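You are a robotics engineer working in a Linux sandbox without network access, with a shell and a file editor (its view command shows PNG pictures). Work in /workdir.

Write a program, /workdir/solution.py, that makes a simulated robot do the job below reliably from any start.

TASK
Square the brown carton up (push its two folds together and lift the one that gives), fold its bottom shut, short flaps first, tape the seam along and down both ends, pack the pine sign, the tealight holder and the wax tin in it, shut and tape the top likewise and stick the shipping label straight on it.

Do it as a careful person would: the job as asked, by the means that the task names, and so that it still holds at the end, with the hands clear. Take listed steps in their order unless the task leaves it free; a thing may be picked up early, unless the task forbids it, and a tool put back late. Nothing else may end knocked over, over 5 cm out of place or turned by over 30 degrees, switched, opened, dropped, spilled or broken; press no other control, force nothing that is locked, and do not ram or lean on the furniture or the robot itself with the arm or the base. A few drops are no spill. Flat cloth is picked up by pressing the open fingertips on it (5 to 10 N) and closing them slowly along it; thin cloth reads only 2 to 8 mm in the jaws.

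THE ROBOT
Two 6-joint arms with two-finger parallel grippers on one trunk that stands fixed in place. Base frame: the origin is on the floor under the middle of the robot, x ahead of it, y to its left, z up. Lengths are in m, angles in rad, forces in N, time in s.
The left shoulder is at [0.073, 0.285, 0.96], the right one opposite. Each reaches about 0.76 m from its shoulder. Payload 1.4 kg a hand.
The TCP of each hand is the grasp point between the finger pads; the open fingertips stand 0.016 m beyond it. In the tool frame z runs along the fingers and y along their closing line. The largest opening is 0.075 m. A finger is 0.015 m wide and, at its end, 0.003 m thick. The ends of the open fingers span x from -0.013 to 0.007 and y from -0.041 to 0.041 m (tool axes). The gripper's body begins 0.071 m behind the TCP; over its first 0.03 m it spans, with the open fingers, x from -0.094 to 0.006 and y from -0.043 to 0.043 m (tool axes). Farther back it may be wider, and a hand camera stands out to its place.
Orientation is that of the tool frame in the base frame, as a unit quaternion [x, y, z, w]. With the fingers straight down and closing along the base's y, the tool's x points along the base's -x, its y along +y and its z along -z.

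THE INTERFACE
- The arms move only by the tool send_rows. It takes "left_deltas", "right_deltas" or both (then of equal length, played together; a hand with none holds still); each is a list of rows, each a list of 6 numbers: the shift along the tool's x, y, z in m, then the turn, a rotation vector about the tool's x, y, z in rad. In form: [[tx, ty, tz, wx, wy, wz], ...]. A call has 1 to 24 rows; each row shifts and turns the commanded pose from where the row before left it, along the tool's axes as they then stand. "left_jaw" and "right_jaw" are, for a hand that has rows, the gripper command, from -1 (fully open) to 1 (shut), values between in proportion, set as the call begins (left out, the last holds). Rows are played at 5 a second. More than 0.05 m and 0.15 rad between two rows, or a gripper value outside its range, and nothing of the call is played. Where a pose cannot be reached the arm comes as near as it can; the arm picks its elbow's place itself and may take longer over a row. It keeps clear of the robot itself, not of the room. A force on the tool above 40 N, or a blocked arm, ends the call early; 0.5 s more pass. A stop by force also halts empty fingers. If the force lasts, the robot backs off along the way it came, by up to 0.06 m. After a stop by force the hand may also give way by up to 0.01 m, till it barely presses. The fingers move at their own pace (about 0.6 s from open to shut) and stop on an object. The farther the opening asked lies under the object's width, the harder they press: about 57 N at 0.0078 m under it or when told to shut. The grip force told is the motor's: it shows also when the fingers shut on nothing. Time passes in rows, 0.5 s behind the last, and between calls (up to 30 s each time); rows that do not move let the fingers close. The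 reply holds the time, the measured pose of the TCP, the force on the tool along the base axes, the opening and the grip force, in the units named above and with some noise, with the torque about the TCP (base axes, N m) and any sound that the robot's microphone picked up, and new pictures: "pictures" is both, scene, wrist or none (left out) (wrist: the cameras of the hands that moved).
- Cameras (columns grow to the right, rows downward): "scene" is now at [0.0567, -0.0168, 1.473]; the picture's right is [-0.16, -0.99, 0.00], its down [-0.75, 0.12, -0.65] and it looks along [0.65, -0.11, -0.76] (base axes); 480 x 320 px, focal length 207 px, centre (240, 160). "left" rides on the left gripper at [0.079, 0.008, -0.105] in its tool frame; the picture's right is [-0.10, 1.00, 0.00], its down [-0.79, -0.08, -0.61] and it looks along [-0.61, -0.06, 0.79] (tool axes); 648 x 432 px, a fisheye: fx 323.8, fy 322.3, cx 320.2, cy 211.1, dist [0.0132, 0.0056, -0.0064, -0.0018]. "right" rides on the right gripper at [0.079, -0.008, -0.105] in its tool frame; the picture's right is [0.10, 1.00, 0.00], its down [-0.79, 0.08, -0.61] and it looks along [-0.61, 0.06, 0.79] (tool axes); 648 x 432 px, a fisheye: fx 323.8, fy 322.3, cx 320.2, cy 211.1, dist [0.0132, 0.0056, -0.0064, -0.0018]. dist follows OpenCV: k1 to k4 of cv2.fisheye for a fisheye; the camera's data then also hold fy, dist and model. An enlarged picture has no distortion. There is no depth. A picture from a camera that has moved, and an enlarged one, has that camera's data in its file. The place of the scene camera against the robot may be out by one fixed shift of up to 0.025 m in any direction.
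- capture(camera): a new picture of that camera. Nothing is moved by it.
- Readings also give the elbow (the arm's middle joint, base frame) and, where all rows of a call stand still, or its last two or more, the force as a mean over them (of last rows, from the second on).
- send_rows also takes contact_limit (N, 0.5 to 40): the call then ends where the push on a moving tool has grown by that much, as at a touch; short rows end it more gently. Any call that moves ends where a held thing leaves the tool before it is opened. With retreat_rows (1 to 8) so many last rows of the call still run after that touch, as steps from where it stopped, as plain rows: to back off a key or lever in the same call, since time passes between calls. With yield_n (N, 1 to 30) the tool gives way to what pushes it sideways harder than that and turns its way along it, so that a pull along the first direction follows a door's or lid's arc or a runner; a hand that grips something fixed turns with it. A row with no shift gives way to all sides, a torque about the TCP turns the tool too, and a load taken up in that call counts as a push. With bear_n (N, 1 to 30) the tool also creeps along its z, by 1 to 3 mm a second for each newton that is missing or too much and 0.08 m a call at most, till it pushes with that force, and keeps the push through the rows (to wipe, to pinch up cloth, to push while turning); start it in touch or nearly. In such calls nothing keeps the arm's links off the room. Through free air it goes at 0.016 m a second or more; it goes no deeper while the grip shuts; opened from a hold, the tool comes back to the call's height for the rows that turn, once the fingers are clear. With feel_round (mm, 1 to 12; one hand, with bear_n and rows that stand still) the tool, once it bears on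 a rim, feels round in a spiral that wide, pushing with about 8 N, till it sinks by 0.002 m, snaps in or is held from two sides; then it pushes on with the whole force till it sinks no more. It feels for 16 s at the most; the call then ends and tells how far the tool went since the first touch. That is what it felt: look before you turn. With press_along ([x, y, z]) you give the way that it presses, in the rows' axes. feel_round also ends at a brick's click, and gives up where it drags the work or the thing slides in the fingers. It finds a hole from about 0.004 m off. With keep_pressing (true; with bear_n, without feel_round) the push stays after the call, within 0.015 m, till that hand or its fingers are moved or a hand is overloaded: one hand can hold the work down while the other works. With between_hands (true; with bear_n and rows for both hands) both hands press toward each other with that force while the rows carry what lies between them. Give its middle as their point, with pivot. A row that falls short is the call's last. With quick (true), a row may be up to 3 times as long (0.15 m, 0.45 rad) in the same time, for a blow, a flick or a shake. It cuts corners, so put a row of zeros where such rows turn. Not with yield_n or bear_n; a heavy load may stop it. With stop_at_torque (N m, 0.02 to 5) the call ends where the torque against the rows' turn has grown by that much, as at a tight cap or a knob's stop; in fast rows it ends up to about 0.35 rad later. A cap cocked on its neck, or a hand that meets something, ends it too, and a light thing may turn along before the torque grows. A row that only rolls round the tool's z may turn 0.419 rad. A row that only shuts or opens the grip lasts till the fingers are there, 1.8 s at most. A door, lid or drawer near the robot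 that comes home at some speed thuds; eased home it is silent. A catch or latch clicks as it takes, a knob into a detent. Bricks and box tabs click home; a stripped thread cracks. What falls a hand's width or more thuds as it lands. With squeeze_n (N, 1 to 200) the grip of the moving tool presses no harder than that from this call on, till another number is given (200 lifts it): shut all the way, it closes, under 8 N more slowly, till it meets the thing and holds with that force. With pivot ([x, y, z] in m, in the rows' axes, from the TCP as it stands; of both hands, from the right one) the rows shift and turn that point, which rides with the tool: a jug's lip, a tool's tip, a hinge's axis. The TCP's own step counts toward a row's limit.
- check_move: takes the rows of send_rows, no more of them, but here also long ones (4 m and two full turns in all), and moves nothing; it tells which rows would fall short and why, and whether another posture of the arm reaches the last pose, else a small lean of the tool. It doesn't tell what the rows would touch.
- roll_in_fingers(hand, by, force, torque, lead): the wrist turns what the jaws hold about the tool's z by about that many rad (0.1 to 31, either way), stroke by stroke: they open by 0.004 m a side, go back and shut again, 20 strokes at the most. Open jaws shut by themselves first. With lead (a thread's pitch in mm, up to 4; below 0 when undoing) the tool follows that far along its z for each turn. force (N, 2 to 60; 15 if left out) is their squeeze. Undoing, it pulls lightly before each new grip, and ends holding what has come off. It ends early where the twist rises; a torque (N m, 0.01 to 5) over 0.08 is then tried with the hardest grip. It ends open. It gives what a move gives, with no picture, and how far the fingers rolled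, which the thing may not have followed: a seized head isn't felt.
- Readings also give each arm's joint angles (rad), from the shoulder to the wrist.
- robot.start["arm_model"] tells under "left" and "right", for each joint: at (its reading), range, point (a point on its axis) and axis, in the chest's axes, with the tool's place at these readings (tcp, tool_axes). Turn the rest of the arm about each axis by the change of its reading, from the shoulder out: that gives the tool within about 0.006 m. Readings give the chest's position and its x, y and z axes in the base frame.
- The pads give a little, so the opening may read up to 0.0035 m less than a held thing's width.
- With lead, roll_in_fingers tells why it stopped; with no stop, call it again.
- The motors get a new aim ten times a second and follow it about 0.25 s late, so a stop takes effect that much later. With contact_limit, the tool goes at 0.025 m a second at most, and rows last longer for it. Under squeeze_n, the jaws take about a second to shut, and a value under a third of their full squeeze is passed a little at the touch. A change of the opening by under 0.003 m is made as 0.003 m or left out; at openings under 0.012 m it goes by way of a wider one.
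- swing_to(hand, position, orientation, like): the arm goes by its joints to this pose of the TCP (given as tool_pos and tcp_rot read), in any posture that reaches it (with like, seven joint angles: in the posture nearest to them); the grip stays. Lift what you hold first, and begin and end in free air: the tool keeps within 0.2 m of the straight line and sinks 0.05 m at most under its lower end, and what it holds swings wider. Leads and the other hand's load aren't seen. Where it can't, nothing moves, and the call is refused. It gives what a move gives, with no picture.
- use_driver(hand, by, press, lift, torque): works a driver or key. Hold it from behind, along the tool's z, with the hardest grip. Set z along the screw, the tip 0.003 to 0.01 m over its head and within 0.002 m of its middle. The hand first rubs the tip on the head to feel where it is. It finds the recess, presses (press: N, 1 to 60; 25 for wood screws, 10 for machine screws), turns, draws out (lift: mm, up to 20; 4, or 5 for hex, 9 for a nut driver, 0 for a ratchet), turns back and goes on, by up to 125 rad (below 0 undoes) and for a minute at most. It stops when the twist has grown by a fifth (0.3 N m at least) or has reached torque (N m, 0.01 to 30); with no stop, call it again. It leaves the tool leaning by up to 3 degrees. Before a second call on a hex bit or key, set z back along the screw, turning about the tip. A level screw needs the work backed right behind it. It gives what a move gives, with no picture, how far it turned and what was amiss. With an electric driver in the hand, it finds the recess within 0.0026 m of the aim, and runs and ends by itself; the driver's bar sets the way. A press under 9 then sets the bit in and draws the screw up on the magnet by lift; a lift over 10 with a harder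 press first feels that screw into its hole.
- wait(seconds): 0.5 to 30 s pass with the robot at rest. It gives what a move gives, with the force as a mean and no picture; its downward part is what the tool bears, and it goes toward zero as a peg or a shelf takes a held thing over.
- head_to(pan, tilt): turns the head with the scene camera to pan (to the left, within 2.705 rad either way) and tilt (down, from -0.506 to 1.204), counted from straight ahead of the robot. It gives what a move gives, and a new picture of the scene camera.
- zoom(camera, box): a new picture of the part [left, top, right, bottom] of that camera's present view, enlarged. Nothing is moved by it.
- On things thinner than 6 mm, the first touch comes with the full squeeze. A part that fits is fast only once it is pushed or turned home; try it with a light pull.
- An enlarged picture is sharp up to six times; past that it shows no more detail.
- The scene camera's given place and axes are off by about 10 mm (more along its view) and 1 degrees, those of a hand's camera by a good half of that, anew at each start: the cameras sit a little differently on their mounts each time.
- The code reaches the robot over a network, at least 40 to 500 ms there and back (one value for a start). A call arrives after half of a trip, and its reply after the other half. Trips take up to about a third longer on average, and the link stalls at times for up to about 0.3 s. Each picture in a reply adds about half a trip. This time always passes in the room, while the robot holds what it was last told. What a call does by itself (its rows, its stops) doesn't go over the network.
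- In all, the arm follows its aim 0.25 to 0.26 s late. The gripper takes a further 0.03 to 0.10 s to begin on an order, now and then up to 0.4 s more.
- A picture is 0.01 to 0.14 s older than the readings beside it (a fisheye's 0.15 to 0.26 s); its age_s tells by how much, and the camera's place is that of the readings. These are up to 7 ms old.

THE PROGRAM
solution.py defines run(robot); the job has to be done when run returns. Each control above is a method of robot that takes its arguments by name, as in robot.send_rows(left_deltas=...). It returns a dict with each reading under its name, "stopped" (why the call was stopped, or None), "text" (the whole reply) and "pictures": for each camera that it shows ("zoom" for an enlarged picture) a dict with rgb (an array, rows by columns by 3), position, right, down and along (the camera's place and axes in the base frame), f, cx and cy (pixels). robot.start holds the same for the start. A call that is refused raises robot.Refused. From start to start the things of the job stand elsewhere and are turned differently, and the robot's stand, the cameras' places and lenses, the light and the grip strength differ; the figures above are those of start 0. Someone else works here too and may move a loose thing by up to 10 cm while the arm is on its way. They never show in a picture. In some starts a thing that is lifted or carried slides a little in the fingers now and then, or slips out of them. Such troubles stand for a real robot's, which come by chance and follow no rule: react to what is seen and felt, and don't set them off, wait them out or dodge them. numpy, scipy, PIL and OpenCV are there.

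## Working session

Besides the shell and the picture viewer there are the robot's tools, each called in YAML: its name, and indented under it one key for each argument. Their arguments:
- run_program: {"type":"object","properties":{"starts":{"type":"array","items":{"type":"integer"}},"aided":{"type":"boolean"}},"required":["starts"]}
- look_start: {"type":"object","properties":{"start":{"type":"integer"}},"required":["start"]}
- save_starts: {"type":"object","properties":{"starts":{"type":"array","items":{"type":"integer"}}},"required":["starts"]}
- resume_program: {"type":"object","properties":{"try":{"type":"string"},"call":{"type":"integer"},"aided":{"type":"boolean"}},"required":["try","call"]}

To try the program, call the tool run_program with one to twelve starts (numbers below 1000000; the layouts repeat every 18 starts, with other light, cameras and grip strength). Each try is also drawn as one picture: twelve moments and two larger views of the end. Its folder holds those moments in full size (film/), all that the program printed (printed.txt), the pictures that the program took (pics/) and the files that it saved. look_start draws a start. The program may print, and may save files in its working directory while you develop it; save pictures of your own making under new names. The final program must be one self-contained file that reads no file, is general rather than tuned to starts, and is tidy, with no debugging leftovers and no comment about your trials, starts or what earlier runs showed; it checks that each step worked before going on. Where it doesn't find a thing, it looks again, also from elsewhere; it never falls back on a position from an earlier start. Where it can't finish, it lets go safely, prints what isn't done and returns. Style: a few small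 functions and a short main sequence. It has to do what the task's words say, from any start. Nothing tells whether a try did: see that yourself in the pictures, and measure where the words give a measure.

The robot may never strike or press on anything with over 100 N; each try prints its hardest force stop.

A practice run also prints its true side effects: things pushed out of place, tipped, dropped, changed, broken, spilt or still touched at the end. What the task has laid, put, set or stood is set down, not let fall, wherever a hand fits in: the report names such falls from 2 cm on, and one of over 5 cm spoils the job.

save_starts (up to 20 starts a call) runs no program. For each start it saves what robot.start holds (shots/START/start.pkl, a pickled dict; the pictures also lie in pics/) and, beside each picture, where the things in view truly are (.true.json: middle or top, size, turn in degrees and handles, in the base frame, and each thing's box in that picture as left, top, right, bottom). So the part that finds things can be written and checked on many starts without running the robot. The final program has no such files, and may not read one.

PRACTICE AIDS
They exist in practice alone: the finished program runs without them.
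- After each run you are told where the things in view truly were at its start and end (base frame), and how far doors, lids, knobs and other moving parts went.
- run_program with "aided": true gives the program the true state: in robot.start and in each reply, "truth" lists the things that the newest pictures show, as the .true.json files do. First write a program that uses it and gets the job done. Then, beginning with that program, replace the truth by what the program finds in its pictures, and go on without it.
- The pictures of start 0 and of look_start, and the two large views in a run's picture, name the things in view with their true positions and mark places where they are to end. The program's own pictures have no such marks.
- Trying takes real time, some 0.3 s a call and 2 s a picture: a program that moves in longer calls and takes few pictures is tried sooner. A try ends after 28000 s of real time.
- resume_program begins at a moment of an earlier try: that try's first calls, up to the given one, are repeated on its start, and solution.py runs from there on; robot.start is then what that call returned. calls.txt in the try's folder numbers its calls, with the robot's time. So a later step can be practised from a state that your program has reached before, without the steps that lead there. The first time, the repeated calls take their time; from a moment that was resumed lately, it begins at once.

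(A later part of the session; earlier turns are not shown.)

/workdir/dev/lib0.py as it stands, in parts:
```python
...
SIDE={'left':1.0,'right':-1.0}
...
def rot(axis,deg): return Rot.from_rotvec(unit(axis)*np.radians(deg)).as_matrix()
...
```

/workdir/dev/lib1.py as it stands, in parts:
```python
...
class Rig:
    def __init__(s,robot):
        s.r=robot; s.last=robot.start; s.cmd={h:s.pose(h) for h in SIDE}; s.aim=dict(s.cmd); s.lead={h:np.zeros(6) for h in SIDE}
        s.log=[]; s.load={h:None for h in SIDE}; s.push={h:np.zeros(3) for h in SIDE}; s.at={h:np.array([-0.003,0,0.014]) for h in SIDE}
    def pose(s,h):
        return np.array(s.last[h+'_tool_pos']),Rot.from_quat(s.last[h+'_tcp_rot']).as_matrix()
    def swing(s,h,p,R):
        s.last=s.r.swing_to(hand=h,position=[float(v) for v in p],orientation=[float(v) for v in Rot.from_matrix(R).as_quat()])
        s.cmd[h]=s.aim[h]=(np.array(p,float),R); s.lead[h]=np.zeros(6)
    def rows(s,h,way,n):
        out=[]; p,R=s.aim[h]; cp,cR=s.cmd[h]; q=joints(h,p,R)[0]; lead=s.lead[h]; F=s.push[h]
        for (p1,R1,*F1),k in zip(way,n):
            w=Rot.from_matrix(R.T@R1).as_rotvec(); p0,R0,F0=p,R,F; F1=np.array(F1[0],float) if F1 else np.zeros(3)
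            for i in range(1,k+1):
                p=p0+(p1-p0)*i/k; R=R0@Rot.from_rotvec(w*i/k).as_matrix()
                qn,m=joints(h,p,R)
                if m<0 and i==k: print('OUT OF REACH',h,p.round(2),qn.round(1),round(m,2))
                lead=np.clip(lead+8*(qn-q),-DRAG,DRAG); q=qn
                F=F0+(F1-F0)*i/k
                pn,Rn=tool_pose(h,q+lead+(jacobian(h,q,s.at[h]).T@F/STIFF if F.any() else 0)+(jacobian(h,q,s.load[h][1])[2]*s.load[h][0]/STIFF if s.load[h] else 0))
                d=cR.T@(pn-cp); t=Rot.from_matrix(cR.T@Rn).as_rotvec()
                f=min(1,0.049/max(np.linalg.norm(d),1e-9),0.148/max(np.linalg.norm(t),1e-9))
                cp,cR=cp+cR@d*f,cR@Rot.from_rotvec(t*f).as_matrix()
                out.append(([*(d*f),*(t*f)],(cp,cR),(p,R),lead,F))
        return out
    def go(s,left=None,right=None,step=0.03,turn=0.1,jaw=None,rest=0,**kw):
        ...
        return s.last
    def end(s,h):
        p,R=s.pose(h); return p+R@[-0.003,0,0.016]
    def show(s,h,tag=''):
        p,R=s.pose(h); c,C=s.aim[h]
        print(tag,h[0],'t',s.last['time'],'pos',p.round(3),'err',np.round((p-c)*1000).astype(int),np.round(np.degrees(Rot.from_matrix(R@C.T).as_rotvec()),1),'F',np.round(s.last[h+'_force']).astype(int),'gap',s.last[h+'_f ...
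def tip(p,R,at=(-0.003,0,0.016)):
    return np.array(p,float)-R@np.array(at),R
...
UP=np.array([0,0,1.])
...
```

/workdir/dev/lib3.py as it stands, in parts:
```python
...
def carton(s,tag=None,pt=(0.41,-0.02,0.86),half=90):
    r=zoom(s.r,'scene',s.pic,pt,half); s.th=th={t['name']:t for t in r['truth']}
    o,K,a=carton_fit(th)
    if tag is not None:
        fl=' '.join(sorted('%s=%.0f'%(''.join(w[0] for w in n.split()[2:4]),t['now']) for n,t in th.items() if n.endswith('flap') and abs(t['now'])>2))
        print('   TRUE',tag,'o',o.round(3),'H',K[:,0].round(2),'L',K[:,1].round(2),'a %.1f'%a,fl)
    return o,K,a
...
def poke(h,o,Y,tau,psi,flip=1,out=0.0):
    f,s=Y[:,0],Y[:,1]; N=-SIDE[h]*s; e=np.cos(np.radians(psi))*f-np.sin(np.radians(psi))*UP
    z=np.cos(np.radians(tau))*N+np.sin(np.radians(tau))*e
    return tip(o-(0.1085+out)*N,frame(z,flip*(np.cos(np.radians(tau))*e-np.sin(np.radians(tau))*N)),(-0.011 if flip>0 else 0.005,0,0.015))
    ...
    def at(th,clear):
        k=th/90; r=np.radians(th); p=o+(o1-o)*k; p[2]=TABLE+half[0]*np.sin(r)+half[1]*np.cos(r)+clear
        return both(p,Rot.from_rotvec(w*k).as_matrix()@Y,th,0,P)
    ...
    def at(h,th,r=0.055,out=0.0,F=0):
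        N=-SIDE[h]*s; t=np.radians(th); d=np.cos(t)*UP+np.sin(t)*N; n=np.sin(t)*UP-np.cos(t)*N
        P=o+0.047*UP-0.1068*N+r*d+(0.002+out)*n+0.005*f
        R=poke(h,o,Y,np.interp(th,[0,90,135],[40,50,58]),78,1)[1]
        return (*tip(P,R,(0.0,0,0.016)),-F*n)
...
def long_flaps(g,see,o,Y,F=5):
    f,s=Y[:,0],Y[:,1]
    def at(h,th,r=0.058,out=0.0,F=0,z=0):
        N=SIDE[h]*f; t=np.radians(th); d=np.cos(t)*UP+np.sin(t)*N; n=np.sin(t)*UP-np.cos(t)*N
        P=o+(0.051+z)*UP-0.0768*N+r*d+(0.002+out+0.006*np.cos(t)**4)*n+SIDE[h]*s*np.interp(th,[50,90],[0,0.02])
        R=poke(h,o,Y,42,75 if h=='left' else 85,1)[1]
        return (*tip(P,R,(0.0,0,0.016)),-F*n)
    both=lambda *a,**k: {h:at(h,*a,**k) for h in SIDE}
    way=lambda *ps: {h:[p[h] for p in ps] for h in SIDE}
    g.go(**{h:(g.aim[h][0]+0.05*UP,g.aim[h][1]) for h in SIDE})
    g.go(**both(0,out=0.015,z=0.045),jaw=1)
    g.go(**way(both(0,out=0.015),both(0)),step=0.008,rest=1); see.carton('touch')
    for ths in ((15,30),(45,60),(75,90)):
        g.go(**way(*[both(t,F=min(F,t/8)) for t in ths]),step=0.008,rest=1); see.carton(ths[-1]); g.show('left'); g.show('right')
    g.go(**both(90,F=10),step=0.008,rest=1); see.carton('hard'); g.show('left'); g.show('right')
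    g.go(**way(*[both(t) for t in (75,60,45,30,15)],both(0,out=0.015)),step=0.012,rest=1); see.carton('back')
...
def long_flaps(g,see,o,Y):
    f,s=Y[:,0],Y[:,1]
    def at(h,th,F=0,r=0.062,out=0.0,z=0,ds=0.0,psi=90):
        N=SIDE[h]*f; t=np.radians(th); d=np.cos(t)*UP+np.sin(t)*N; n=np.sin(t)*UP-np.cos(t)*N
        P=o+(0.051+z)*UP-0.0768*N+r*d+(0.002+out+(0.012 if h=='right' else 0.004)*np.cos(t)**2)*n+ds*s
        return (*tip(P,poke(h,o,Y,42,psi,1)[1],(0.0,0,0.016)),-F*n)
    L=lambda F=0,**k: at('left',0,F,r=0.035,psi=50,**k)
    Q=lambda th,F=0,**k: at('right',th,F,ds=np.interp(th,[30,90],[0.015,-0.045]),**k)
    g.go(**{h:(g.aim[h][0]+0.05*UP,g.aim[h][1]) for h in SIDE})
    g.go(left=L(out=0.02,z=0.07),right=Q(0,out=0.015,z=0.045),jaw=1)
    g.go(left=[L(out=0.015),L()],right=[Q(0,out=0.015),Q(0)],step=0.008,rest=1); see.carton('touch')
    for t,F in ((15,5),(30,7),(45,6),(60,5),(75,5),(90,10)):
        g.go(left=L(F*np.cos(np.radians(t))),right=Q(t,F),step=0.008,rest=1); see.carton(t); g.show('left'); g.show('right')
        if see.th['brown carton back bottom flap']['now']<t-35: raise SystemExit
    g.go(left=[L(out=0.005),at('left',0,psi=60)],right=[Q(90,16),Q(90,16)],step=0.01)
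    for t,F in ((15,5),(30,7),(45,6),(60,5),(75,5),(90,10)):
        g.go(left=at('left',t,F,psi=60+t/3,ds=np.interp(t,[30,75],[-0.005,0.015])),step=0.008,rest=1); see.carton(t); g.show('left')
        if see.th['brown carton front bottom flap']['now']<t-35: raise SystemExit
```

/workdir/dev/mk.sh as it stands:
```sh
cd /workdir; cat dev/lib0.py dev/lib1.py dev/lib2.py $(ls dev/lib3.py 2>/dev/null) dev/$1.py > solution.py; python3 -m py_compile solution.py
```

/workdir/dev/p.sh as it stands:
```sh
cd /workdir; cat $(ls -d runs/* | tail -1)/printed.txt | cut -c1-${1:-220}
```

resume_program:
  try: "048_start1"
  call: 186
  aided: true

```text
start 1: the program ran to its end; ended at 297 s after 18 calls; force stops 0; side effects: order carton back bottom is still touched; order carton front bottom is still touched; picture: runs/051_start1/film.png
truly, at the start (base frame, m): pine sign middle [0.591, -0.479, 0.764], turned -143.0 degrees; brown carton inside top [0.385, 0.045, 0.818], turned -90.0 degrees; tealight holder middle [0.481, -0.409, 0.775], turned -149.0 degrees; wax tin middle [0.562, -0.354, 0.769], turned -145.0 degrees; shipping label middle [0.505, 0.407, 0.83], turned -90.0 degrees; brown carton left bottom flap middle [0.345, 0.075, 0.748], turned to 0.0 degrees (shut 90.0, open 0.0); brown carton front bottom flap middle [0.341, 0.045, 0.742], turned to 0.0 degrees (shut 90.0, open 0.0); brown carton left wall middle [0.43, 0.075, 0.748], turned to 2.0 degrees (shut 90.0, open 0.0); red tape gun middle [0.434, 0.267, 0.784], turned 0.0 degrees; brown carton left top flap middle [0.515, 0.075, 0.748], turned to 0.0 degrees (shut 90.0, open 0.0); brown carton back bottom flap middle [0.341, -0.105, 0.751], turned to 0.0 degrees (shut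 90.0, open 0.0); brown carton front top flap middle [0.519, 0.045, 0.742], turned to 0.0 degrees (shut 90.0, open 0.0); brown carton back wall middle [0.43, -0.105, 0.751], turned to 178.0 degrees (shut 90.0, open 0.0); brown carton right bottom flap middle [0.345, -0.135, 0.744], turned to -0.0 degrees (shut 90.0, open 0.0); black work board middle [0.44, 0.335, 0.747], turned -90.0 degrees; brown carton right wall middle [0.43, -0.135, 0.744], turned to 2.0 degrees (shut 90.0, open 0.0)
truly, at the end (base frame, m): brown carton middle [0.315, 0.004, 0.866], turned -103.0 degrees; pine sign middle [0.591, -0.479, 0.764], turned -143.0 degrees; brown carton inside top [0.39, -0.014, 0.911], turned -103.0 degrees; tealight holder middle [0.481, -0.409, 0.775], turned -149.0 degrees; wax tin middle [0.562, -0.354, 0.769], turned -145.0 degrees; shipping label middle [0.505, 0.407, 0.83], turned -90.0 degrees; brown carton back bottom flap middle [0.446, -0.034, 0.951], turned to 27.9 degrees (shut 90.0, open 0.0); brown carton front bottom flap middle [0.317, 0.004, 0.955], turned to 3.8 degrees (shut 90.0, open 0.0); brown carton back wall middle [0.463, -0.038, 0.866], turned to 92.6 degrees (shut 90.0, open 0.0); brown carton right bottom flap middle [0.375, -0.084, 0.908], turned to 97.2 degrees (shut 90.0, open 0.0); brown carton left bottom flap middle [0.403, 0.051, 0.91], turned to 94.2 degrees (shut 90.0, open 0.0); brown carton left wall middle [0.414, 0.087, 0.866], turned to 87.4 degrees (shut 90.0, open 0.0); brown carton right wall middle [0.364, -0.121, 0.866], turned to 87.4 degrees (shut 90.0, open 0.0); brown carton front top flap middle [0.316, 0.004, 0.778], turned to 1.4 degrees (shut 90.0, open 0.0); brown carton back top flap middle [0.463, -0.038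, 0.778], turned to -0.3 degrees (shut 90.0, open 0.0); brown carton left top flap middle [0.414, 0.086, 0.782], turned to 1.2 degrees (shut 90.0, open 0.0)
truly, parts that move: brown carton left bottom flap turns from 90 (shut) to 0 (open) degrees: 0 at the start, 0 to 101.4 on the way, 94.2 at the end; brown carton front bottom flap turns from 90 (shut) to 0 (open) degrees: 0 at the start, 0 to 4 on the way, 3.8 at the end; brown carton left wall turns from 90 (shut) to 0 (open) degrees: 2 at the start, 2 to 89.3 on the way, 87.4 at the end; brown carton left top flap turns from 90 (shut) to 0 (open) degrees: 0 at the start, 0 to 1.2 on the way, 1.2 at the end; brown carton back bottom flap turns from 90 (shut) to 0 (open) degrees: 0 at the start, 0 to 27.9 on the way, 27.9 at the end; brown carton front top flap turns from 90 (shut) to 0 (open) degrees: 0 at the start, 0 to 3.2 on the way, 1.4 at the end; brown carton back wall turns from 90 (shut) to 0 (open) degrees: 178 at the start, 90.7 to 178 on the way, 92.6 at the end; brown carton right bottom flap turns from 90 (shut) to 0 (open) degrees: -0 at the start, -0 to 101.9 on the way, 97.2 at the end
   TRUE start o [0.402 0.001 0.866] H [-0. -0. -1.] L [ 0.07  1.   -0.  ] a 87.5 lb=101 rb=102
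OUT OF REACH right [ 0.51 -0.    1.04] [ 0.4  1.   0.2  1.4  0.7 -0.9] -0.01
   TRUE touch o [0.399 0.001 0.866] H [-0.  0. -1.] L [0.07 1.   0.  ] a 87.3 lb=99 rb=99
   TRUE 15 o [ 0.4   -0.001  0.868] H [ 0.02 -0.   -1.  ] L [0.13 0.99 0.  ] a 89.4 bb=15 lb=94 rb=97
 l t 290.7 pos [0.314 0.022 0.957] err [ 0  4 -4] [0.7 0.2 0.4] F [-10   6  -1] gap 0.0
 r t 290.7 pos [ 0.47  -0.005  0.978] err [ -5  -4 -13] [-1.3  2.7 -0. ] F [15  1  4] gap 0.0
   TRUE 30 o [ 0.399 -0.002  0.867] H [ 0.01 -0.   -1.  ] L [0.13 0.99 0.  ] a 88.6 bb=20 fb=3 ft=3 lb=94 rb=97
 l t 292.1 pos [0.315 0.023 0.957] err [ 1  4 -3] [0.6 0.1 0.5] F [-12   5   0] gap 0.0
 r t 292.1 pos [ 0.463 -0.007  0.973] err [  5  -7 -14] [-1.5  0.4 -0.9] F [17  2  5] gap 0.0
   TRUE 45 o [ 0.395 -0.008  0.866] H [-0.  0. -1.] L [0.15 0.99 0.  ] a 87.4 bb=24 fb=4 ft=3 lb=94 rb=97
 l t 293.8 pos [0.311 0.02  0.957] err [-2  1 -3] [ 0.2  0.7 -0.7] F [-11   6   0] gap 0.0
 r t 293.8 pos [ 0.455 -0.016  0.97 ] err [15 -3 -7] [-1.  -3.1 -0.9] F [16  4  5] gap 0.0
   TRUE 60 o [ 0.391 -0.013  0.866] H [-0.  0. -1.] L [0.2  0.98 0.  ] a 87.4 bb=25 fb=4 lb=94 rb=97
 l t 295.4 pos [0.309 0.017 0.957] err [-5 -1 -4] [-0.1  1.2 -1.6] F [-7  6  0] gap 0.0
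 r t 295.4 pos [ 0.45  -0.026  0.969] err [25  2  5] [ 0.3 -6.2 -0.8] F [13  4  8] gap 0.0
   TRUE 75 o [ 0.389 -0.017  0.866] H [ 0.  0. -1.] L [0.23 0.97 0.  ] a 87.5 bb=28 fb=4 lb=94 rb=97
 l t 296.9 pos [0.308 0.017 0.957] err [-6 -2 -3] [-0.2  1.3 -1.8] F [-8  4 -1] gap 0.0
 r t 296.9 pos [ 0.448 -0.037  0.961] err [32  5 14] [ 1.4 -8.5 -0.4] F [12  5  7] gap 0.0
```

```bash
cd /workdir; sh dev/p.sh 150 | head -28; tail -3 runs/051_start1/calls.txt
```

```text
   TRUE start o [0.402 0.001 0.866] H [-0. -0. -1.] L [ 0.07  1.   -0.  ] a 87.5 lb=101 rb=102
OUT OF REACH right [ 0.51 -0.    1.04] [ 0.4  1.   0.2  1.4  0.7 -0.9] -0.01
   TRUE touch o [0.399 0.001 0.866] H [-0.  0. -1.] L [0.07 1.   0.  ] a 87.3 lb=99 rb=99
   TRUE 15 o [ 0.4   -0.001  0.868] H [ 0.02 -0.   -1.  ] L [0.13 0.99 0.  ] a 89.4 bb=15 lb=94 rb=97
 l t 290.7 pos [0.314 0.022 0.957] err [ 0  4 -4] [0.7 0.2 0.4] F [-10   6  -1] gap 0.0
 r t 290.7 pos [ 0.47  -0.005  0.978] err [ -5  -4 -13] [-1.3  2.7 -0. ] F [15  1  4] gap 0.0
   TRUE 30 o [ 0.399 -0.002  0.867] H [ 0.01 -0.   -1.  ] L [0.13 0.99 0.  ] a 88.6 bb=20 fb=3 ft=3 lb=94 rb=97
 l t 292.1 pos [0.315 0.023 0.957] err [ 1  4 -3] [0.6 0.1 0.5] F [-12   5   0] gap 0.0
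 r t 292.1 pos [ 0.463 -0.007  0.973] err [  5  -7 -14] [-1.5  0.4 -0.9] F [17  2  5] gap 0.0
   TRUE 45 o [ 0.395 -0.008  0.866] H [-0.  0. -1.] L [0.15 0.99 0.  ] a 87.4 bb=24 fb=4 ft=3 lb=94 rb=97
 l t 293.8 pos [0.311 0.02  0.957] err [-2  1 -3] [ 0.2  0.7 -0.7] F [-11   6   0] gap 0.0
 r t 293.8 pos [ 0.455 -0.016  0.97 ] err [15 -3 -7] [-1.  -3.1 -0.9] F [16  4  5] gap 0.0
   TRUE 60 o [ 0.391 -0.013  0.866] H [-0.  0. -1.] L [0.2  0.98 0.  ] a 87.4 bb=25 fb=4 lb=94 rb=97
 l t 295.4 pos [0.309 0.017 0.957] err [-5 -1 -4] [-0.1  1.2 -1.6] F [-7  6  0] gap 0.0
 r t 295.4 pos [ 0.45  -0.026  0.969] err [25  2  5] [ 0.3 -6.2 -0.8] F [13  4  8] gap 0.0
   TRUE 75 o [ 0.389 -0.017  0.866] H [ 0.  0. -1.] L [0.23 0.97 0.  ] a 87.5 bb=28 fb=4 lb=94 rb=97
 l t 296.9 pos [0.308 0.017 0.957] err [-6 -2 -3] [-0.2  1.3 -1.8] F [-8  4 -1] gap 0.0
 r t 296.9 pos [ 0.448 -0.037  0.961] err [32  5 14] [ 1.4 -8.5 -0.4] F [12  5  7] gap 0.0
202 295.5 s zoom
203 296.9 s send_rows
204 296.9 s zoom
```

```bash
cd /workdir; python3 - <<'EOF'
s=open('dev/lib1.py').read()
s=s.replace("s.log=[];","s.log=[]; s.bias={h:np.zeros(3) for h in SIDE};")
s=s.replace("d=cR.T@(pn-cp);","pn=pn+s.bias[h]; d=cR.T@(pn-cp);")
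s=s.replace("    def end(s,h):","""    def trim(s,h,*dirs,gain=0.8):
        (p,R),(c,C)=s.pose(h),s.aim[h]; e=c+C@s.at[h]-p-R@s.at[h]
        s.bias[h]=np.clip(s.bias[h]+gain*(sum(d*(d@e) for d in dirs) if dirs else e),-0.03,0.03)
    def end(s,h):""")
s=s.replace("s.lead[h]=np.zeros(6)\n    def rows","s.lead[h]=np.zeros(6); s.bias[h]=np.zeros(3)\n    def rows")
open('dev/lib1.py','w').write(s)
s=open('dev/lib3.py').read()
a=s.rindex("    for t,F in ((15,5),(30,7),(45,6),(60,5),(75,5),(90,10)):\n        g.go(left=L(F*")
s=s[:a]+'''    g.trim('left',UP,s); g.trim('right',UP,s); g.show('left'); g.show('right')
    along=lambda h,t: np.cos(np.radians(t))*UP+np.sin(np.radians(t))*SIDE[h]*f
    for t,F in ((15,5),(30,8),(45,9),(60,9),(75,8),(90,10)):
        g.go(left=L(F*np.cos(np.radians(t))),right=Q(t,F),step=0.008,rest=1); see.carton(t); g.show('right'); g.trim('right',along('right',t))
        if see.th['brown carton back bottom flap']['now']<t-30: raise SystemExit
    g.go(left=[L(out=0.005),at('left',0,psi=60)],right=[Q(90,16),Q(90,16)],step=0.01); g.trim('left',UP,s)
    for t,F in ((15,5),(30,8),(45,9),(60,9),(75,8),(90,10)):
        g.go(left=at('left',t,F,psi=60+t/3,ds=np.interp(t,[30,75],[-0.005,0.015])),step=0.008,rest=1); see.carton(t); g.show('left'); g.trim('left',along('left',t))
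        if see.th['brown carton front bottom flap']['now']<t-30: raise SystemExit
'''
s=s.replace("out=0.015,z=0.045),jaw=1)\n    g.go(left=[L(out","out=0.012,z=0.03),jaw=1)\n    g.go(left=[L(out")
open('dev/lib3.py','w').write(s)
EOF
sh dev/mk.sh e24
```

```text
(no output)
```

resume_program:
  try: "048_start1"
  call: 186
  aided: true

```text
start 1: the program ran to its end; ended at 304 s after 27 calls; force stops 0; side effects: order carton back bottom is still touched; order carton right bottom is still touched; picture: runs/052_start1/film.png
truly, at the start (base frame, m): pine sign middle [0.591, -0.479, 0.764], turned -143.0 degrees; brown carton inside top [0.385, 0.045, 0.818], turned -90.0 degrees; tealight holder middle [0.481, -0.409, 0.775], turned -149.0 degrees; wax tin middle [0.562, -0.354, 0.769], turned -145.0 degrees; shipping label middle [0.505, 0.407, 0.83], turned -90.0 degrees; brown carton left bottom flap middle [0.345, 0.075, 0.748], turned to 0.0 degrees (shut 90.0, open 0.0); brown carton front bottom flap middle [0.341, 0.045, 0.742], turned to 0.0 degrees (shut 90.0, open 0.0); brown carton left wall middle [0.43, 0.075, 0.748], turned to 2.0 degrees (shut 90.0, open 0.0); red tape gun middle [0.434, 0.267, 0.784], turned 0.0 degrees; brown carton left top flap middle [0.515, 0.075, 0.748], turned to 0.0 degrees (shut 90.0, open 0.0); brown carton back bottom flap middle [0.341, -0.105, 0.751], turned to 0.0 degrees (shut 90.0, open 0.0); brown carton front top flap middle [0.519, 0.045, 0.742], turned to 0.0 degrees (shut 90.0, open 0.0); brown carton back wall middle [0.43, -0.105, 0.751], turned to 178.0 degrees (shut 90.0, open 0.0); brown carton right bottom flap middle [0.345, -0.135, 0.744], turned to -0.0 degrees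 (shut 90.0, open 0.0); black work board middle [0.44, 0.335, 0.747], turned -90.0 degrees; brown carton right wall middle [0.43, -0.135, 0.744], turned to 2.0 degrees (shut 90.0, open 0.0)
truly, at the end (base frame, m): brown carton middle [0.364, -0.042, 0.866], turned -113.0 degrees; brown carton inside top [0.435, -0.072, 0.911], turned -113.0 degrees; tealight holder middle [0.481, -0.409, 0.775], turned -149.0 degrees; wax tin middle [0.562, -0.354, 0.769], turned -145.0 degrees; brown carton right bottom flap middle [0.408, -0.139, 0.902], turned to 107.4 degrees (shut 90.0, open 0.0); brown carton front bottom flap middle [0.365, -0.043, 0.955], turned to 1.0 degrees (shut 90.0, open 0.0); brown carton back bottom flap middle [0.472, -0.091, 0.93], turned to 70.5 degrees (shut 90.0, open 0.0); brown carton right wall middle [0.393, -0.172, 0.866], turned to 88.7 degrees (shut 90.0, open 0.0); brown carton left bottom flap middle [0.461, -0.01, 0.91], turned to 94.1 degrees (shut 90.0, open 0.0); brown carton back wall middle [0.505, -0.105, 0.866], turned to 91.3 degrees (shut 90.0, open 0.0); brown carton left wall middle [0.476, 0.025, 0.866], turned to 88.7 degrees (shut 90.0, open 0.0); brown carton front top flap middle [0.364, -0.042, 0.778], turned to -1.3 degrees (shut 90.0, open 0.0); brown carton right top flap middle [0.393, -0.172, 0.782], turned to -0.0 degrees (shut 90.0, open 0.0); brown carton back top flap middle [0.503, -0.104, 0.778], turned to 3.2 degrees (shut 90.0, open 0.0); brown carton left top flap middle [0.476, 0.024, 0.782], turned to 1.2 degrees (shut 90.0, open 0.0); red tape gun middle [0.434, 0.267, 0.784], turned 0.0 degrees
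truly, parts that move: brown carton left bottom flap turns from 90 (shut) to 0 (open) degrees: 0 at the start, 0 to 101.4 on the way, 94.1 at the end; brown carton front bottom flap turns from 90 (shut) to 0 (open) degrees: 0 at the start, 0 to 5 on the way, 1 at the end; brown carton left wall turns from 90 (shut) to 0 (open) degrees: 2 at the start, 2 to 89 on the way, 88.7 at the end; brown carton left top flap turns from 90 (shut) to 0 (open) degrees: 0 at the start, 0 to 1.2 on the way, 1.2 at the end; brown carton back bottom flap turns from 90 (shut) to 0 (open) degrees: 0 at the start, 0 to 90.5 on the way, 70.5 at the end; brown carton front top flap turns from 90 (shut) to 0 (open) degrees: 0 at the start, -2.4 to 1.9 on the way, -1.3 at the end; brown carton back wall turns from 90 (shut) to 0 (open) degrees: 178 at the start, 91 to 178 on the way, 91.3 at the end; brown carton right bottom flap turns from 90 (shut) to 0 (open) degrees: -0 at the start, -0 to 107.4 on the way, 107.4 at the end
   TRUE start o [0.402 0.001 0.866] H [-0. -0. -1.] L [ 0.07  1.   -0.  ] a 87.5 lb=101 rb=102
   TRUE touch o [0.4   0.    0.866] H [-0.  0. -1.] L [0.08 1.   0.  ] a 87.5 lb=99 rb=99
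 l t 289.2 pos [0.311 0.022 0.957] err [-2  3 -3] [0.6 0.5 0. ] F [-6  4 -1] gap 0.0
 r t 289.2 pos [ 0.494 -0.004  0.98 ] err [  1  -2 -11] [-0.6  1.  -0.1] F [14  3  4] gap 0.0
   TRUE 15 o [ 0.402 -0.002  0.87 ] H [ 0.04 -0.   -1.  ] L [0.12 0.99 0.  ] a 89.1 bb=13 fb=2 lb=94 rb=97
 r t 290.7 pos [ 0.471 -0.003  0.986] err [-5 -2 -6] [-1.1  2.5 -0. ] F [16  2  4] gap 0.0
   TRUE 30 o [ 0.401 -0.004  0.869] H [ 0.03 -0.   -1.  ] L [0.12 0.99 0.  ] a 87.4 bb=20 fb=4 lb=94 rb=97
 r t 292.1 pos [ 0.46  -0.007  0.982] err [ 3 -7 -6] [-2.2  0.7 -0.8] F [17  2  5] gap 0.0
   TRUE 45 o [ 0.394 -0.015  0.866] H [ 0.  0. -1.] L [0.25 0.97 0.  ] a 87.4 bb=50 fb=5 lb=94 rb=97
 r t 293.8 pos [ 0.428 -0.021  0.972] err [-11  -8  -6] [-2.8  3.3 -0.3] F [12  1  4] gap 0.0
   TRUE 60 o [ 0.39  -0.024  0.866] H [-0. -0. -1.] L [ 0.37  0.93 -0.  ] a 87.3 bb=78 fb=4 lb=94 rb=97
 r t 295.4 pos [ 0.404 -0.032  0.949] err [-22  -5 -14] [-3.4  6.5  0.5] F [12  4  5] gap 0.0
   TRUE 75 o [ 0.389 -0.035  0.866] H [-0. -0. -1.] L [ 0.41  0.91 -0.  ] a 87.4 bb=90 lb=94 rb=97
 r t 296.9 pos [ 0.403 -0.044  0.934] err [-14  -2 -13] [-2.5  5.8  0.6] F [8 4 6] gap 0.0
   TRUE 90 o [ 0.391 -0.038  0.866] H [-0. -0. -1.] L [ 0.41  0.91 -0.  ] a 87.4 bb=90 lb=94 rb=97
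 r t 298.3 pos [ 0.417 -0.058  0.932] err [ 4 -2  2] [-1.   2.3 -0. ] F [ 4  3 10] gap 0.0
   TRUE 15 o [ 0.405 -0.044  0.866] H [-0.01  0.   -1.  ] L [ 0.41  0.91 -0.  ] a 87.4 bb=90 bt=12 fb=3 ft=-2 lb=94 rb=97
 l t 301.5 pos [0.342 0.017 0.985] err [10  4 -3] [ 0.7 -1.7  1.8] F [-8  3 -4] gap 0.0
   TRUE 30 o [ 0.435 -0.074  0.866] H [-0. -0. -1.] L [ 0.39  0.92 -0.  ] a 88.7 bb=70 bt=3 lb=94 rb=107
 l t 303.0 pos [0.374 0.025 0.977] err [25 13 -7] [ 2.2 -3.9  4.6] F [-7  4 -3] gap 0.0
   TRUE 45 o [ 0.435 -0.074  0.866] H [-0. -0. -1.] L [ 0.39  0.92 -0.  ] a 88.7 bb=70 bt=3 lb=94 rb=107
 l t 304.4 pos [0.382 0.037 0.95 ] err [ 18  20 -24] [ 5.2 -2.8  4.7] F [-8  2 -3] gap 0.0
```

```bash
cd /workdir; sh dev/p.sh 150 | head -28; tail -3 runs/052_start1/calls.txt
```

```text
   TRUE start o [0.402 0.001 0.866] H [-0. -0. -1.] L [ 0.07  1.   -0.  ] a 87.5 lb=101 rb=102
   TRUE touch o [0.4   0.    0.866] H [-0.  0. -1.] L [0.08 1.   0.  ] a 87.5 lb=99 rb=99
 l t 289.2 pos [0.311 0.022 0.957] err [-2  3 -3] [0.6 0.5 0. ] F [-6  4 -1] gap 0.0
 r t 289.2 pos [ 0.494 -0.004  0.98 ] err [  1  -2 -11] [-0.6  1.  -0.1] F [14  3  4] gap 0.0
   TRUE 15 o [ 0.402 -0.002  0.87 ] H [ 0.04 -0.   -1.  ] L [0.12 0.99 0.  ] a 89.1 bb=13 fb=2 lb=94 rb=97
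 r t 290.7 pos [ 0.471 -0.003  0.986] err [-5 -2 -6] [-1.1  2.5 -0. ] F [16  2  4] gap 0.0
   TRUE 30 o [ 0.401 -0.004  0.869] H [ 0.03 -0.   -1.  ] L [0.12 0.99 0.  ] a 87.4 bb=20 fb=4 lb=94 rb=97
 r t 292.1 pos [ 0.46  -0.007  0.982] err [ 3 -7 -6] [-2.2  0.7 -0.8] F [17  2  5] gap 0.0
   TRUE 45 o [ 0.394 -0.015  0.866] H [ 0.  0. -1.] L [0.25 0.97 0.  ] a 87.4 bb=50 fb=5 lb=94 rb=97
 r t 293.8 pos [ 0.428 -0.021  0.972] err [-11  -8  -6] [-2.8  3.3 -0.3] F [12  1  4] gap 0.0
   TRUE 60 o [ 0.39  -0.024  0.866] H [-0. -0. -1.] L [ 0.37  0.93 -0.  ] a 87.3 bb=78 fb=4 lb=94 rb=97
 r t 295.4 pos [ 0.404 -0.032  0.949] err [-22  -5 -14] [-3.4  6.5  0.5] F [12  4  5] gap 0.0
   TRUE 75 o [ 0.389 -0.035  0.866] H [-0. -0. -1.] L [ 0.41  0.91 -0.  ] a 87.4 bb=90 lb=94 rb=97
 r t 296.9 pos [ 0.403 -0.044  0.934] err [-14  -2 -13] [-2.5  5.8  0.6] F [8 4 6] gap 0.0
   TRUE 90 o [ 0.391 -0.038  0.866] H [-0. -0. -1.] L [ 0.41  0.91 -0.  ] a 87.4 bb=90 lb=94 rb=97
 r t 298.3 pos [ 0.417 -0.058  0.932] err [ 4 -2  2] [-1.   2.3 -0. ] F [ 4  3 10] gap 0.0
   TRUE 15 o [ 0.405 -0.044  0.866] H [-0.01  0.   -1.  ] L [ 0.41  0.91 -0.  ] a 87.4 bb=90 bt=12 fb=3 ft=-2 lb=94 rb=97
 l t 301.5 pos [0.342 0.017 0.985] err [10  4 -3] [ 0.7 -1.7  1.8] F [-8  3 -4] gap 0.0
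   TRUE 30 o [ 0.435 -0.074  0.866] H [-0. -0. -1.] L [ 0.39  0.92 -0.  ] a 88.7 bb=70 bt=3 lb=94 rb=107
 l t 303.0 pos [0.374 0.025 0.977] err [25 13 -7] [ 2.2 -3.9  4.6] F [-7  4 -3] gap 0.0
   TRUE 45 o [ 0.435 -0.074  0.866] H [-0. -0. -1.] L [ 0.39  0.92 -0.  ] a 88.7 bb=70 bt=3 lb=94 rb=107
 l t 304.4 pos [0.382 0.037 0.95 ] err [ 18  20 -24] [ 5.2 -2.8  4.7] F [-8  2 -3] gap 0.0
211 303.0 s zoom
212 304.4 s send_rows
213 304.4 s zoom
```

```bash
cd /workdir; cut -c1-150 runs/044_start1/printed.txt; sed -n 150,173p runs/044_start1/calls.txt | tr '\n' ';'
```

```text
OUT OF REACH right [ 0.44 -0.19  0.92] [-0.2  0.9  1.4  1.6  1.2  1.2] -0.05
TEXT ['right hand out of reach, approached as far as the arm can: row 2 (row 2: joint 4 at its end (1 is at the shoulder); short by 0.011 m and 0.017 
   TRUE start o [ 0.401 -0.008  0.866] H [-0. -0. -1.] L [ 0.05  1.   -0.  ] a 92.1 
OUT OF REACH right [ 0.43 -0.18  0.93] [-0.1  0.9  1.5  1.5  1.1  1.1] -0.01
   TRUE touch o [ 0.401 -0.006  0.866] H [-0. -0. -1.] L [ 0.05  1.   -0.  ] a 90.3 
   TRUE 30 o [ 0.401 -0.005  0.866] H [ 0.  0. -1.] L [0.05 1.   0.  ] a 90.3 lb=17 rb=16
 l t 249.9 pos [0.411 0.099 0.966] err [ 3 15 -6] [2.5 0.3 2.3] F [-7  8 -2] gap 0.0
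 r t 249.9 pos [ 0.4   -0.116  0.954] err [  1 -15 -19] [-4.2  0.6 -3.8] F [-7 -9 -1] gap 0.0
   TRUE 60 o [ 0.402 -0.005  0.866] H [ 0. -0. -1.] L [ 0.05  1.   -0.  ] a 90.1 lb=51 rb=53
 l t 251.6 pos [0.41  0.077 0.954] err [ 3 14  0] [ 2.1 -0.2  2.2] F [2 5 9] gap 0.0
 r t 251.6 pos [ 0.402 -0.1    0.939] err [  2 -20 -15] [-4.5  0.1 -4. ] F [ -2 -10   8] gap 0.0
   TRUE 90 o [ 0.404 -0.004  0.866] H [ 0. -0. -1.] L [ 0.05  1.   -0.  ] a 89.0 bt=2 lb=97 rb=102
 l t 253.2 pos [0.41  0.056 0.93 ] err [4 3 3] [ 0.9 -1.2  0.4] F [1 0 8] gap 0.0
 r t 253.2 pos [ 0.404 -0.066  0.918] err [ 4  4 -9] [-1.  -1.3 -1.1] F [2 0 6] gap 0.0
   TRUE back o [ 0.404 -0.003  0.866] H [-0.  0. -1.] L [0.05 1.   0.  ] a 89.0 lb=50 rb=52
   TRUE 135 o [ 0.403 -0.003  0.866] H [-0.  0. -1.] L [0.05 1.   0.  ] a 88.9 lb=143 rb=145
 l t 259.5 pos [0.406 0.066 0.89 ] err [-1 -1  1] [-0.3  0.4  0.1] F [ 0 -1  6] gap 0.0
 r t 259.5 pos [ 0.399 -0.079  0.88 ] err [ 0  5 -9] [-0.1 -0.1 -0.9] F [0 0 6] gap 0.0
   TRUE back o [ 0.403 -0.003  0.866] H [-0.  0. -1.] L [0.05 1.   0.  ] a 88.9 lb=75 rb=77
150 232.8 s send_rows;151 232.8 s zoom;152 233.9 s head_to;153 234.7 s swing_to;154 235.5 s swing_to;155 236.4 s send_rows;156 236.5 s zoom;157 241.9 s send_rows;158 246.7 s send_rows;159 248.3 s send_rows;160 248.3 s zoom;161 249.9 s send_rows;162 249.9 s zoom;163 251.6 s send_rows;164 251.6 s zoom;165 253.2 s send_rows;166 253.2 s zoom;167 255.6 s send_rows;168 255.7 s zoom;169 259.5 s send_rows;170 259.5 s zoom;171 262.9 s send_rows;172 263.0 s zoom;
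```

```bash
cd /workdir; cat >> dev/lib3.py <<'EOF'
def long_flaps(g,see,o,Y):
    f,s=Y[:,0],Y[:,1]
    def at(h,th,F=0,r=0.062,out=0.0,z=0,ds=0.0,psi=90):
        N=SIDE[h]*f; t=np.radians(th); d=np.cos(t)*UP+np.sin(t)*N; n=np.sin(t)*UP-np.cos(t)*N
        P=o+(0.051+z)*UP-0.0768*N+r*d+(0.002+out+0.004*np.cos(t)**2)*n+ds*s
        return (*tip(P,poke(h,o,Y,42,psi,1)[1],(0.0,0,0.016)),-F*n)
    def pinch(th,back=0.0,F=(0,0,0)):
        T=rot(s,-th); R=T@poke('right',o,Y,42,90,1)[1]
        return o+0.051*UP+0.0768*f-0.045*s+T@(0.058*UP)-back*R[:,2],R,np.array(F)
    L=lambda th,F=0,**k: at('left',th,F,psi=55+th/3,ds=np.interp(th,[30,75],[0.0,0.02]),**k)
    g.go(**{h:(g.aim[h][0]+0.05*UP,g.aim[h][1]) for h in SIDE})
    g.go(left=L(0,out=0.025,z=0.04),right=pinch(0,0.055),jaw={'left':1,'right':-0.3},rest=1); g.trim('right'); g.trim('left')
    g.go(left=L(0,out=0.02),right=pinch(0),step=0.012,rest=1); g.show('right')
    g.go(right=pinch(0),jaw=1,rest=4); see.carton('pinched'); g.show('right')
    for t in (15,30,45):
        g.go(right=pinch(t,F=-5*UP),step=0.008,rest=1); see.carton(t); g.show('right')
    g.go(right=pinch(25,F=-4*UP),left=L(0),step=0.008,rest=1); see.carton('back'); g.trim('left',UP,s)
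    along=lambda h,t: np.cos(np.radians(t))*UP+np.sin(np.radians(t))*SIDE[h]*f
    for t,F in ((15,5),(30,8),(45,7),(60,6),(75,5),(90,8)):
        g.go(left=L(t,F),right=pinch(25,F=-4*UP-F*np.cos(np.radians(t))*f),step=0.008,rest=1); see.carton(t); g.show('left'); g.show('right'); g.trim('left',along('left',t))
        if see.th['brown carton front bottom flap']['now']<t-30: raise SystemExit
    g.go(right=pinch(55,F=-2*UP),step=0.01,rest=1); see.carton('far 55')
    g.go(right=pinch(40),step=0.01); g.go(right=pinch(35),jaw=-0.2,rest=2); g.go(right=pinch(30,0.06),step=0.015,rest=1); see.carton('let go')
    Q=lambda th,F=0,**k: at('right',th,F,ds=-0.04,psi=80,**k)
    g.go(right=[Q(25,out=0.02,r=0.085),Q(25,out=0.012)],jaw=1,step=0.015)
    for t,F in ((45,2),(60,3),(75,4),(90,8)):
        g.go(right=Q(t,F),step=0.008,rest=1); see.carton(t); g.show('right'); g.trim('right',along('right',t))
    if see.th['brown carton back bottom flap']['now']<80: raise SystemExit
EOF
sh dev/mk.sh e24
```

```text
(no output)
```

resume_program:
  try: "048_start1"
  call: 186
  aided: true

```text
start 1: the program crashed; ended at 335 s after 62 calls; force stops 0; side effects: order carton back bottom is still touched; order carton front bottom is still touched; picture: runs/053_start1/film.png
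truly, at the start (base frame, m): pine sign middle [0.591, -0.479, 0.764], turned -143.0 degrees; brown carton inside top [0.385, 0.045, 0.818], turned -90.0 degrees; tealight holder middle [0.481, -0.409, 0.775], turned -149.0 degrees; wax tin middle [0.562, -0.354, 0.769], turned -145.0 degrees; shipping label middle [0.505, 0.407, 0.83], turned -90.0 degrees; brown carton left bottom flap middle [0.345, 0.075, 0.748], turned to 0.0 degrees (shut 90.0, open 0.0); brown carton front bottom flap middle [0.341, 0.045, 0.742], turned to 0.0 degrees (shut 90.0, open 0.0); brown carton left wall middle [0.43, 0.075, 0.748], turned to 2.0 degrees (shut 90.0, open 0.0); red tape gun middle [0.434, 0.267, 0.784], turned 0.0 degrees; brown carton left top flap middle [0.515, 0.075, 0.748], turned to 0.0 degrees (shut 90.0, open 0.0); brown carton back bottom flap middle [0.341, -0.105, 0.751], turned to 0.0 degrees (shut 90.0, open 0.0); brown carton front top flap middle [0.519, 0.045, 0.742], turned to 0.0 degrees (shut 90.0, open 0.0); brown carton back wall middle [0.43, -0.105, 0.751], turned to 178.0 degrees (shut 90.0, open 0.0); brown carton right bottom flap middle [0.345, -0.135, 0.744], turned to -0.0 degrees (shut 90.0, open 0.0); black work board middle [0.44, 0.335, 0.747], turned -90.0 degrees; brown carton right wall middle [0.43, -0.135, 0.744], turned to 2.0 degrees (shut 90.0, open 0.0)
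truly, at the end (base frame, m): brown carton middle [0.318, 0.012, 0.867], turned -96.0 degrees; brown carton inside top [0.394, 0.003, 0.912], turned -96.0 degrees; tealight holder middle [0.481, -0.409, 0.775], turned -149.0 degrees; wax tin middle [0.562, -0.354, 0.769], turned -145.0 degrees; shipping label middle [0.505, 0.407, 0.83], turned -90.0 degrees; brown carton right bottom flap middle [0.387, -0.069, 0.909], turned to 97.2 degrees (shut 90.0, open 0.0); brown carton right wall middle [0.382, -0.106, 0.866], turned to 87.4 degrees (shut 90.0, open 0.0); brown carton front bottom flap middle [0.355, 0.007, 0.918], turned to 89.9 degrees (shut 90.0, open 0.0); brown carton back bottom flap middle [0.431, -0.008, 0.918], turned to 90.5 degrees (shut 90.0, open 0.0); brown carton back wall middle [0.469, -0.012, 0.867], turned to 92.6 degrees (shut 90.0, open 0.0); brown carton left bottom flap middle [0.399, 0.068, 0.912], turned to 94.1 degrees (shut 90.0, open 0.0); brown carton right top flap middle [0.382, -0.105, 0.781], turned to -0.0 degrees (shut 90.0, open 0.0); brown carton left wall middle [0.406, 0.106, 0.868], turned to 87.4 degrees (shut 90.0, open 0.0); brown carton front top flap middle [0.321, 0.012, 0.778], turned to 4.5 degrees (shut 90.0, open 0.0); brown carton back top flap middle [0.469, -0.011, 0.779], turned to 0.8 degrees (shut 90.0, open 0.0); brown carton left top flap middle [0.406, 0.106, 0.783], turned to 1.1 degrees (shut 90.0, open 0.0)
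truly, parts that move: brown carton left bottom flap turns from 90 (shut) to 0 (open) degrees: 0 at the start, 0 to 101.4 on the way, 94.1 at the end; brown carton front bottom flap turns from 90 (shut) to 0 (open) degrees: 0 at the start, 0 to 90.5 on the way, 89.9 at the end; brown carton left wall turns from 90 (shut) to 0 (open) degrees: 2 at the start, 2 to 88.1 on the way, 87.4 at the end; brown carton left top flap turns from 90 (shut) to 0 (open) degrees: 0 at the start, 0 to 1.2 on the way, 1.1 at the end; brown carton back bottom flap turns from 90 (shut) to 0 (open) degrees: 0 at the start, 0 to 90.6 on the way, 90.5 at the end; brown carton front top flap turns from 90 (shut) to 0 (open) degrees: 0 at the start, -0.4 to 8.1 on the way, 4.5 at the end; brown carton back wall turns from 90 (shut) to 0 (open) degrees: 178 at the start, 91.9 to 178 on the way, 92.6 at the end; brown carton right bottom flap turns from 90 (shut) to 0 (open) degrees: -0 at the start, -0 to 101.9 on the way, 97.2 at the end
.9  0.4] F [9 0 8] gap 0.0
   TRUE 90 o [0.394 0.002 0.866] H [-0. -0. -1.] L [ 0.12  0.99 -0.  ] a 88.2 bb=91 fb=90 ft=5 lb=94 rb=97
 r t 319.3 pos [ 0.407 -0.054  0.93 ] err [-4 -3  0] [-0.5  0.1  0.1] F [ 2 -2 11] gap 0.0
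   TRUE a o [0.391 0.002 0.866] H [ 0. -0. -1.] L [ 0.12  0.99 -0.  ] a 88.1 bb=91 fb=90 ft=8 lb=94 rb=97
 r t 320.6 pos [ 0.402 -0.049  0.93 ] err [ 2 -1 -2] [-0.4 -0.7  0.5] F [-5 -3  6] gap 0.0
   TRUE open o [0.39  0.002 0.866] H [ 0. -0. -1.] L [ 0.12  0.99 -0.  ] a 88.0 bb=90 fb=90 ft=8 lb=94 rb=98
 r t 322.2 pos [ 0.38  -0.064  0.93 ] err [-5  3 -2] [0.4 0.4 2. ] F [ 6  7 11] gap 0.04
   TRUE left off o [0.39  0.002 0.866] H [ 0. -0. -1.] L [0.12 0.99 0.  ] a 88.0 bb=91 fb=90 ft=8 lb=94 rb=98
 r t 326.2 pos [ 0.377 -0.078  0.928] err [-7  4 -4] [0.3 0.6 2.2] F [ 4  6 15] gap 0.0398
   TRUE 12 o [0.39  0.001 0.867] H [ 0.  0. -1.] L [0.12 0.99 0.  ] a 88.0 bb=90 fb=90 ft=8 lb=94 rb=98
 r t 328.1 pos [ 0.378 -0.077  0.93 ] err [-6  4 -2] [0.5 0.3 2.2] F [4 5 9] gap 0.0398
   TRUE 8 o [0.39  0.001 0.867] H [ 0.    0.01 -1.  ] L [0.11 0.99 0.01] a 87.9 bb=90 fb=90 ft=8 lb=94 rb=98
 r t 329.7 pos [ 0.378 -0.077  0.931] err [-5  5 -1] [0.7 0.1 2.2] F [4 5 6] gap 0.0398
   TRUE 4 o [0.395 0.001 0.866] H [-0. -0. -1.] L [ 0.11  0.99 -0.  ] a 87.3 bb=88 fb=86 ft=4 lb=94 rb=97
 r t 331.3 pos [ 0.378 -0.078  0.936] err [-6  4  3] [1.2 0.2 2.1] F [3 2 5] gap 0.04
   TRUE 16 o [ 0.394 -0.     0.867] H [ 0.    0.01 -1.  ] L [0.11 0.99 0.01] a 87.4 bb=90 fb=90 ft=4 lb=94 rb=97
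 r t 333.6 pos [ 0.373 -0.082  0.931] err [-11  -1  -2] [0.1 1.4 1.9] F [ 3  4 14] gap 0.04
OUT OF REACH left [0.4  0.21 1.03] [-0.   0.4  1.3  1.6 -0.8  1.7] -0.09
TEXT ['left hand out of reach, approached as far as the arm can: row 5 (row 5: joint 4 at its end (1 is at the shoulder); short by 0.034 m and 0.035 rad)']
Traceback (most recent call last):
  File "solution.py", line 405, in run
    fetch(g,see); see.carton('end')
    ~~~~~^^^^^^^
  File "solution.py", line 319, in fetch
    o,G=gun()
        ~~~^^
  File "solution.py", line 318, in gun
    t=see.look(None,[0.42,0.25,0.82],70)['red tape gun']; G=rot(UP,t['yaw']); return np.array(t['centre'])+G@[0.1415,-0.0505,0],G
      ~~~~~~~~~~~~~~~~~~~~~~~~~~~~~~~~~~^^^^^^^^^^^^^^^^
KeyError: 'red tape gun'
```

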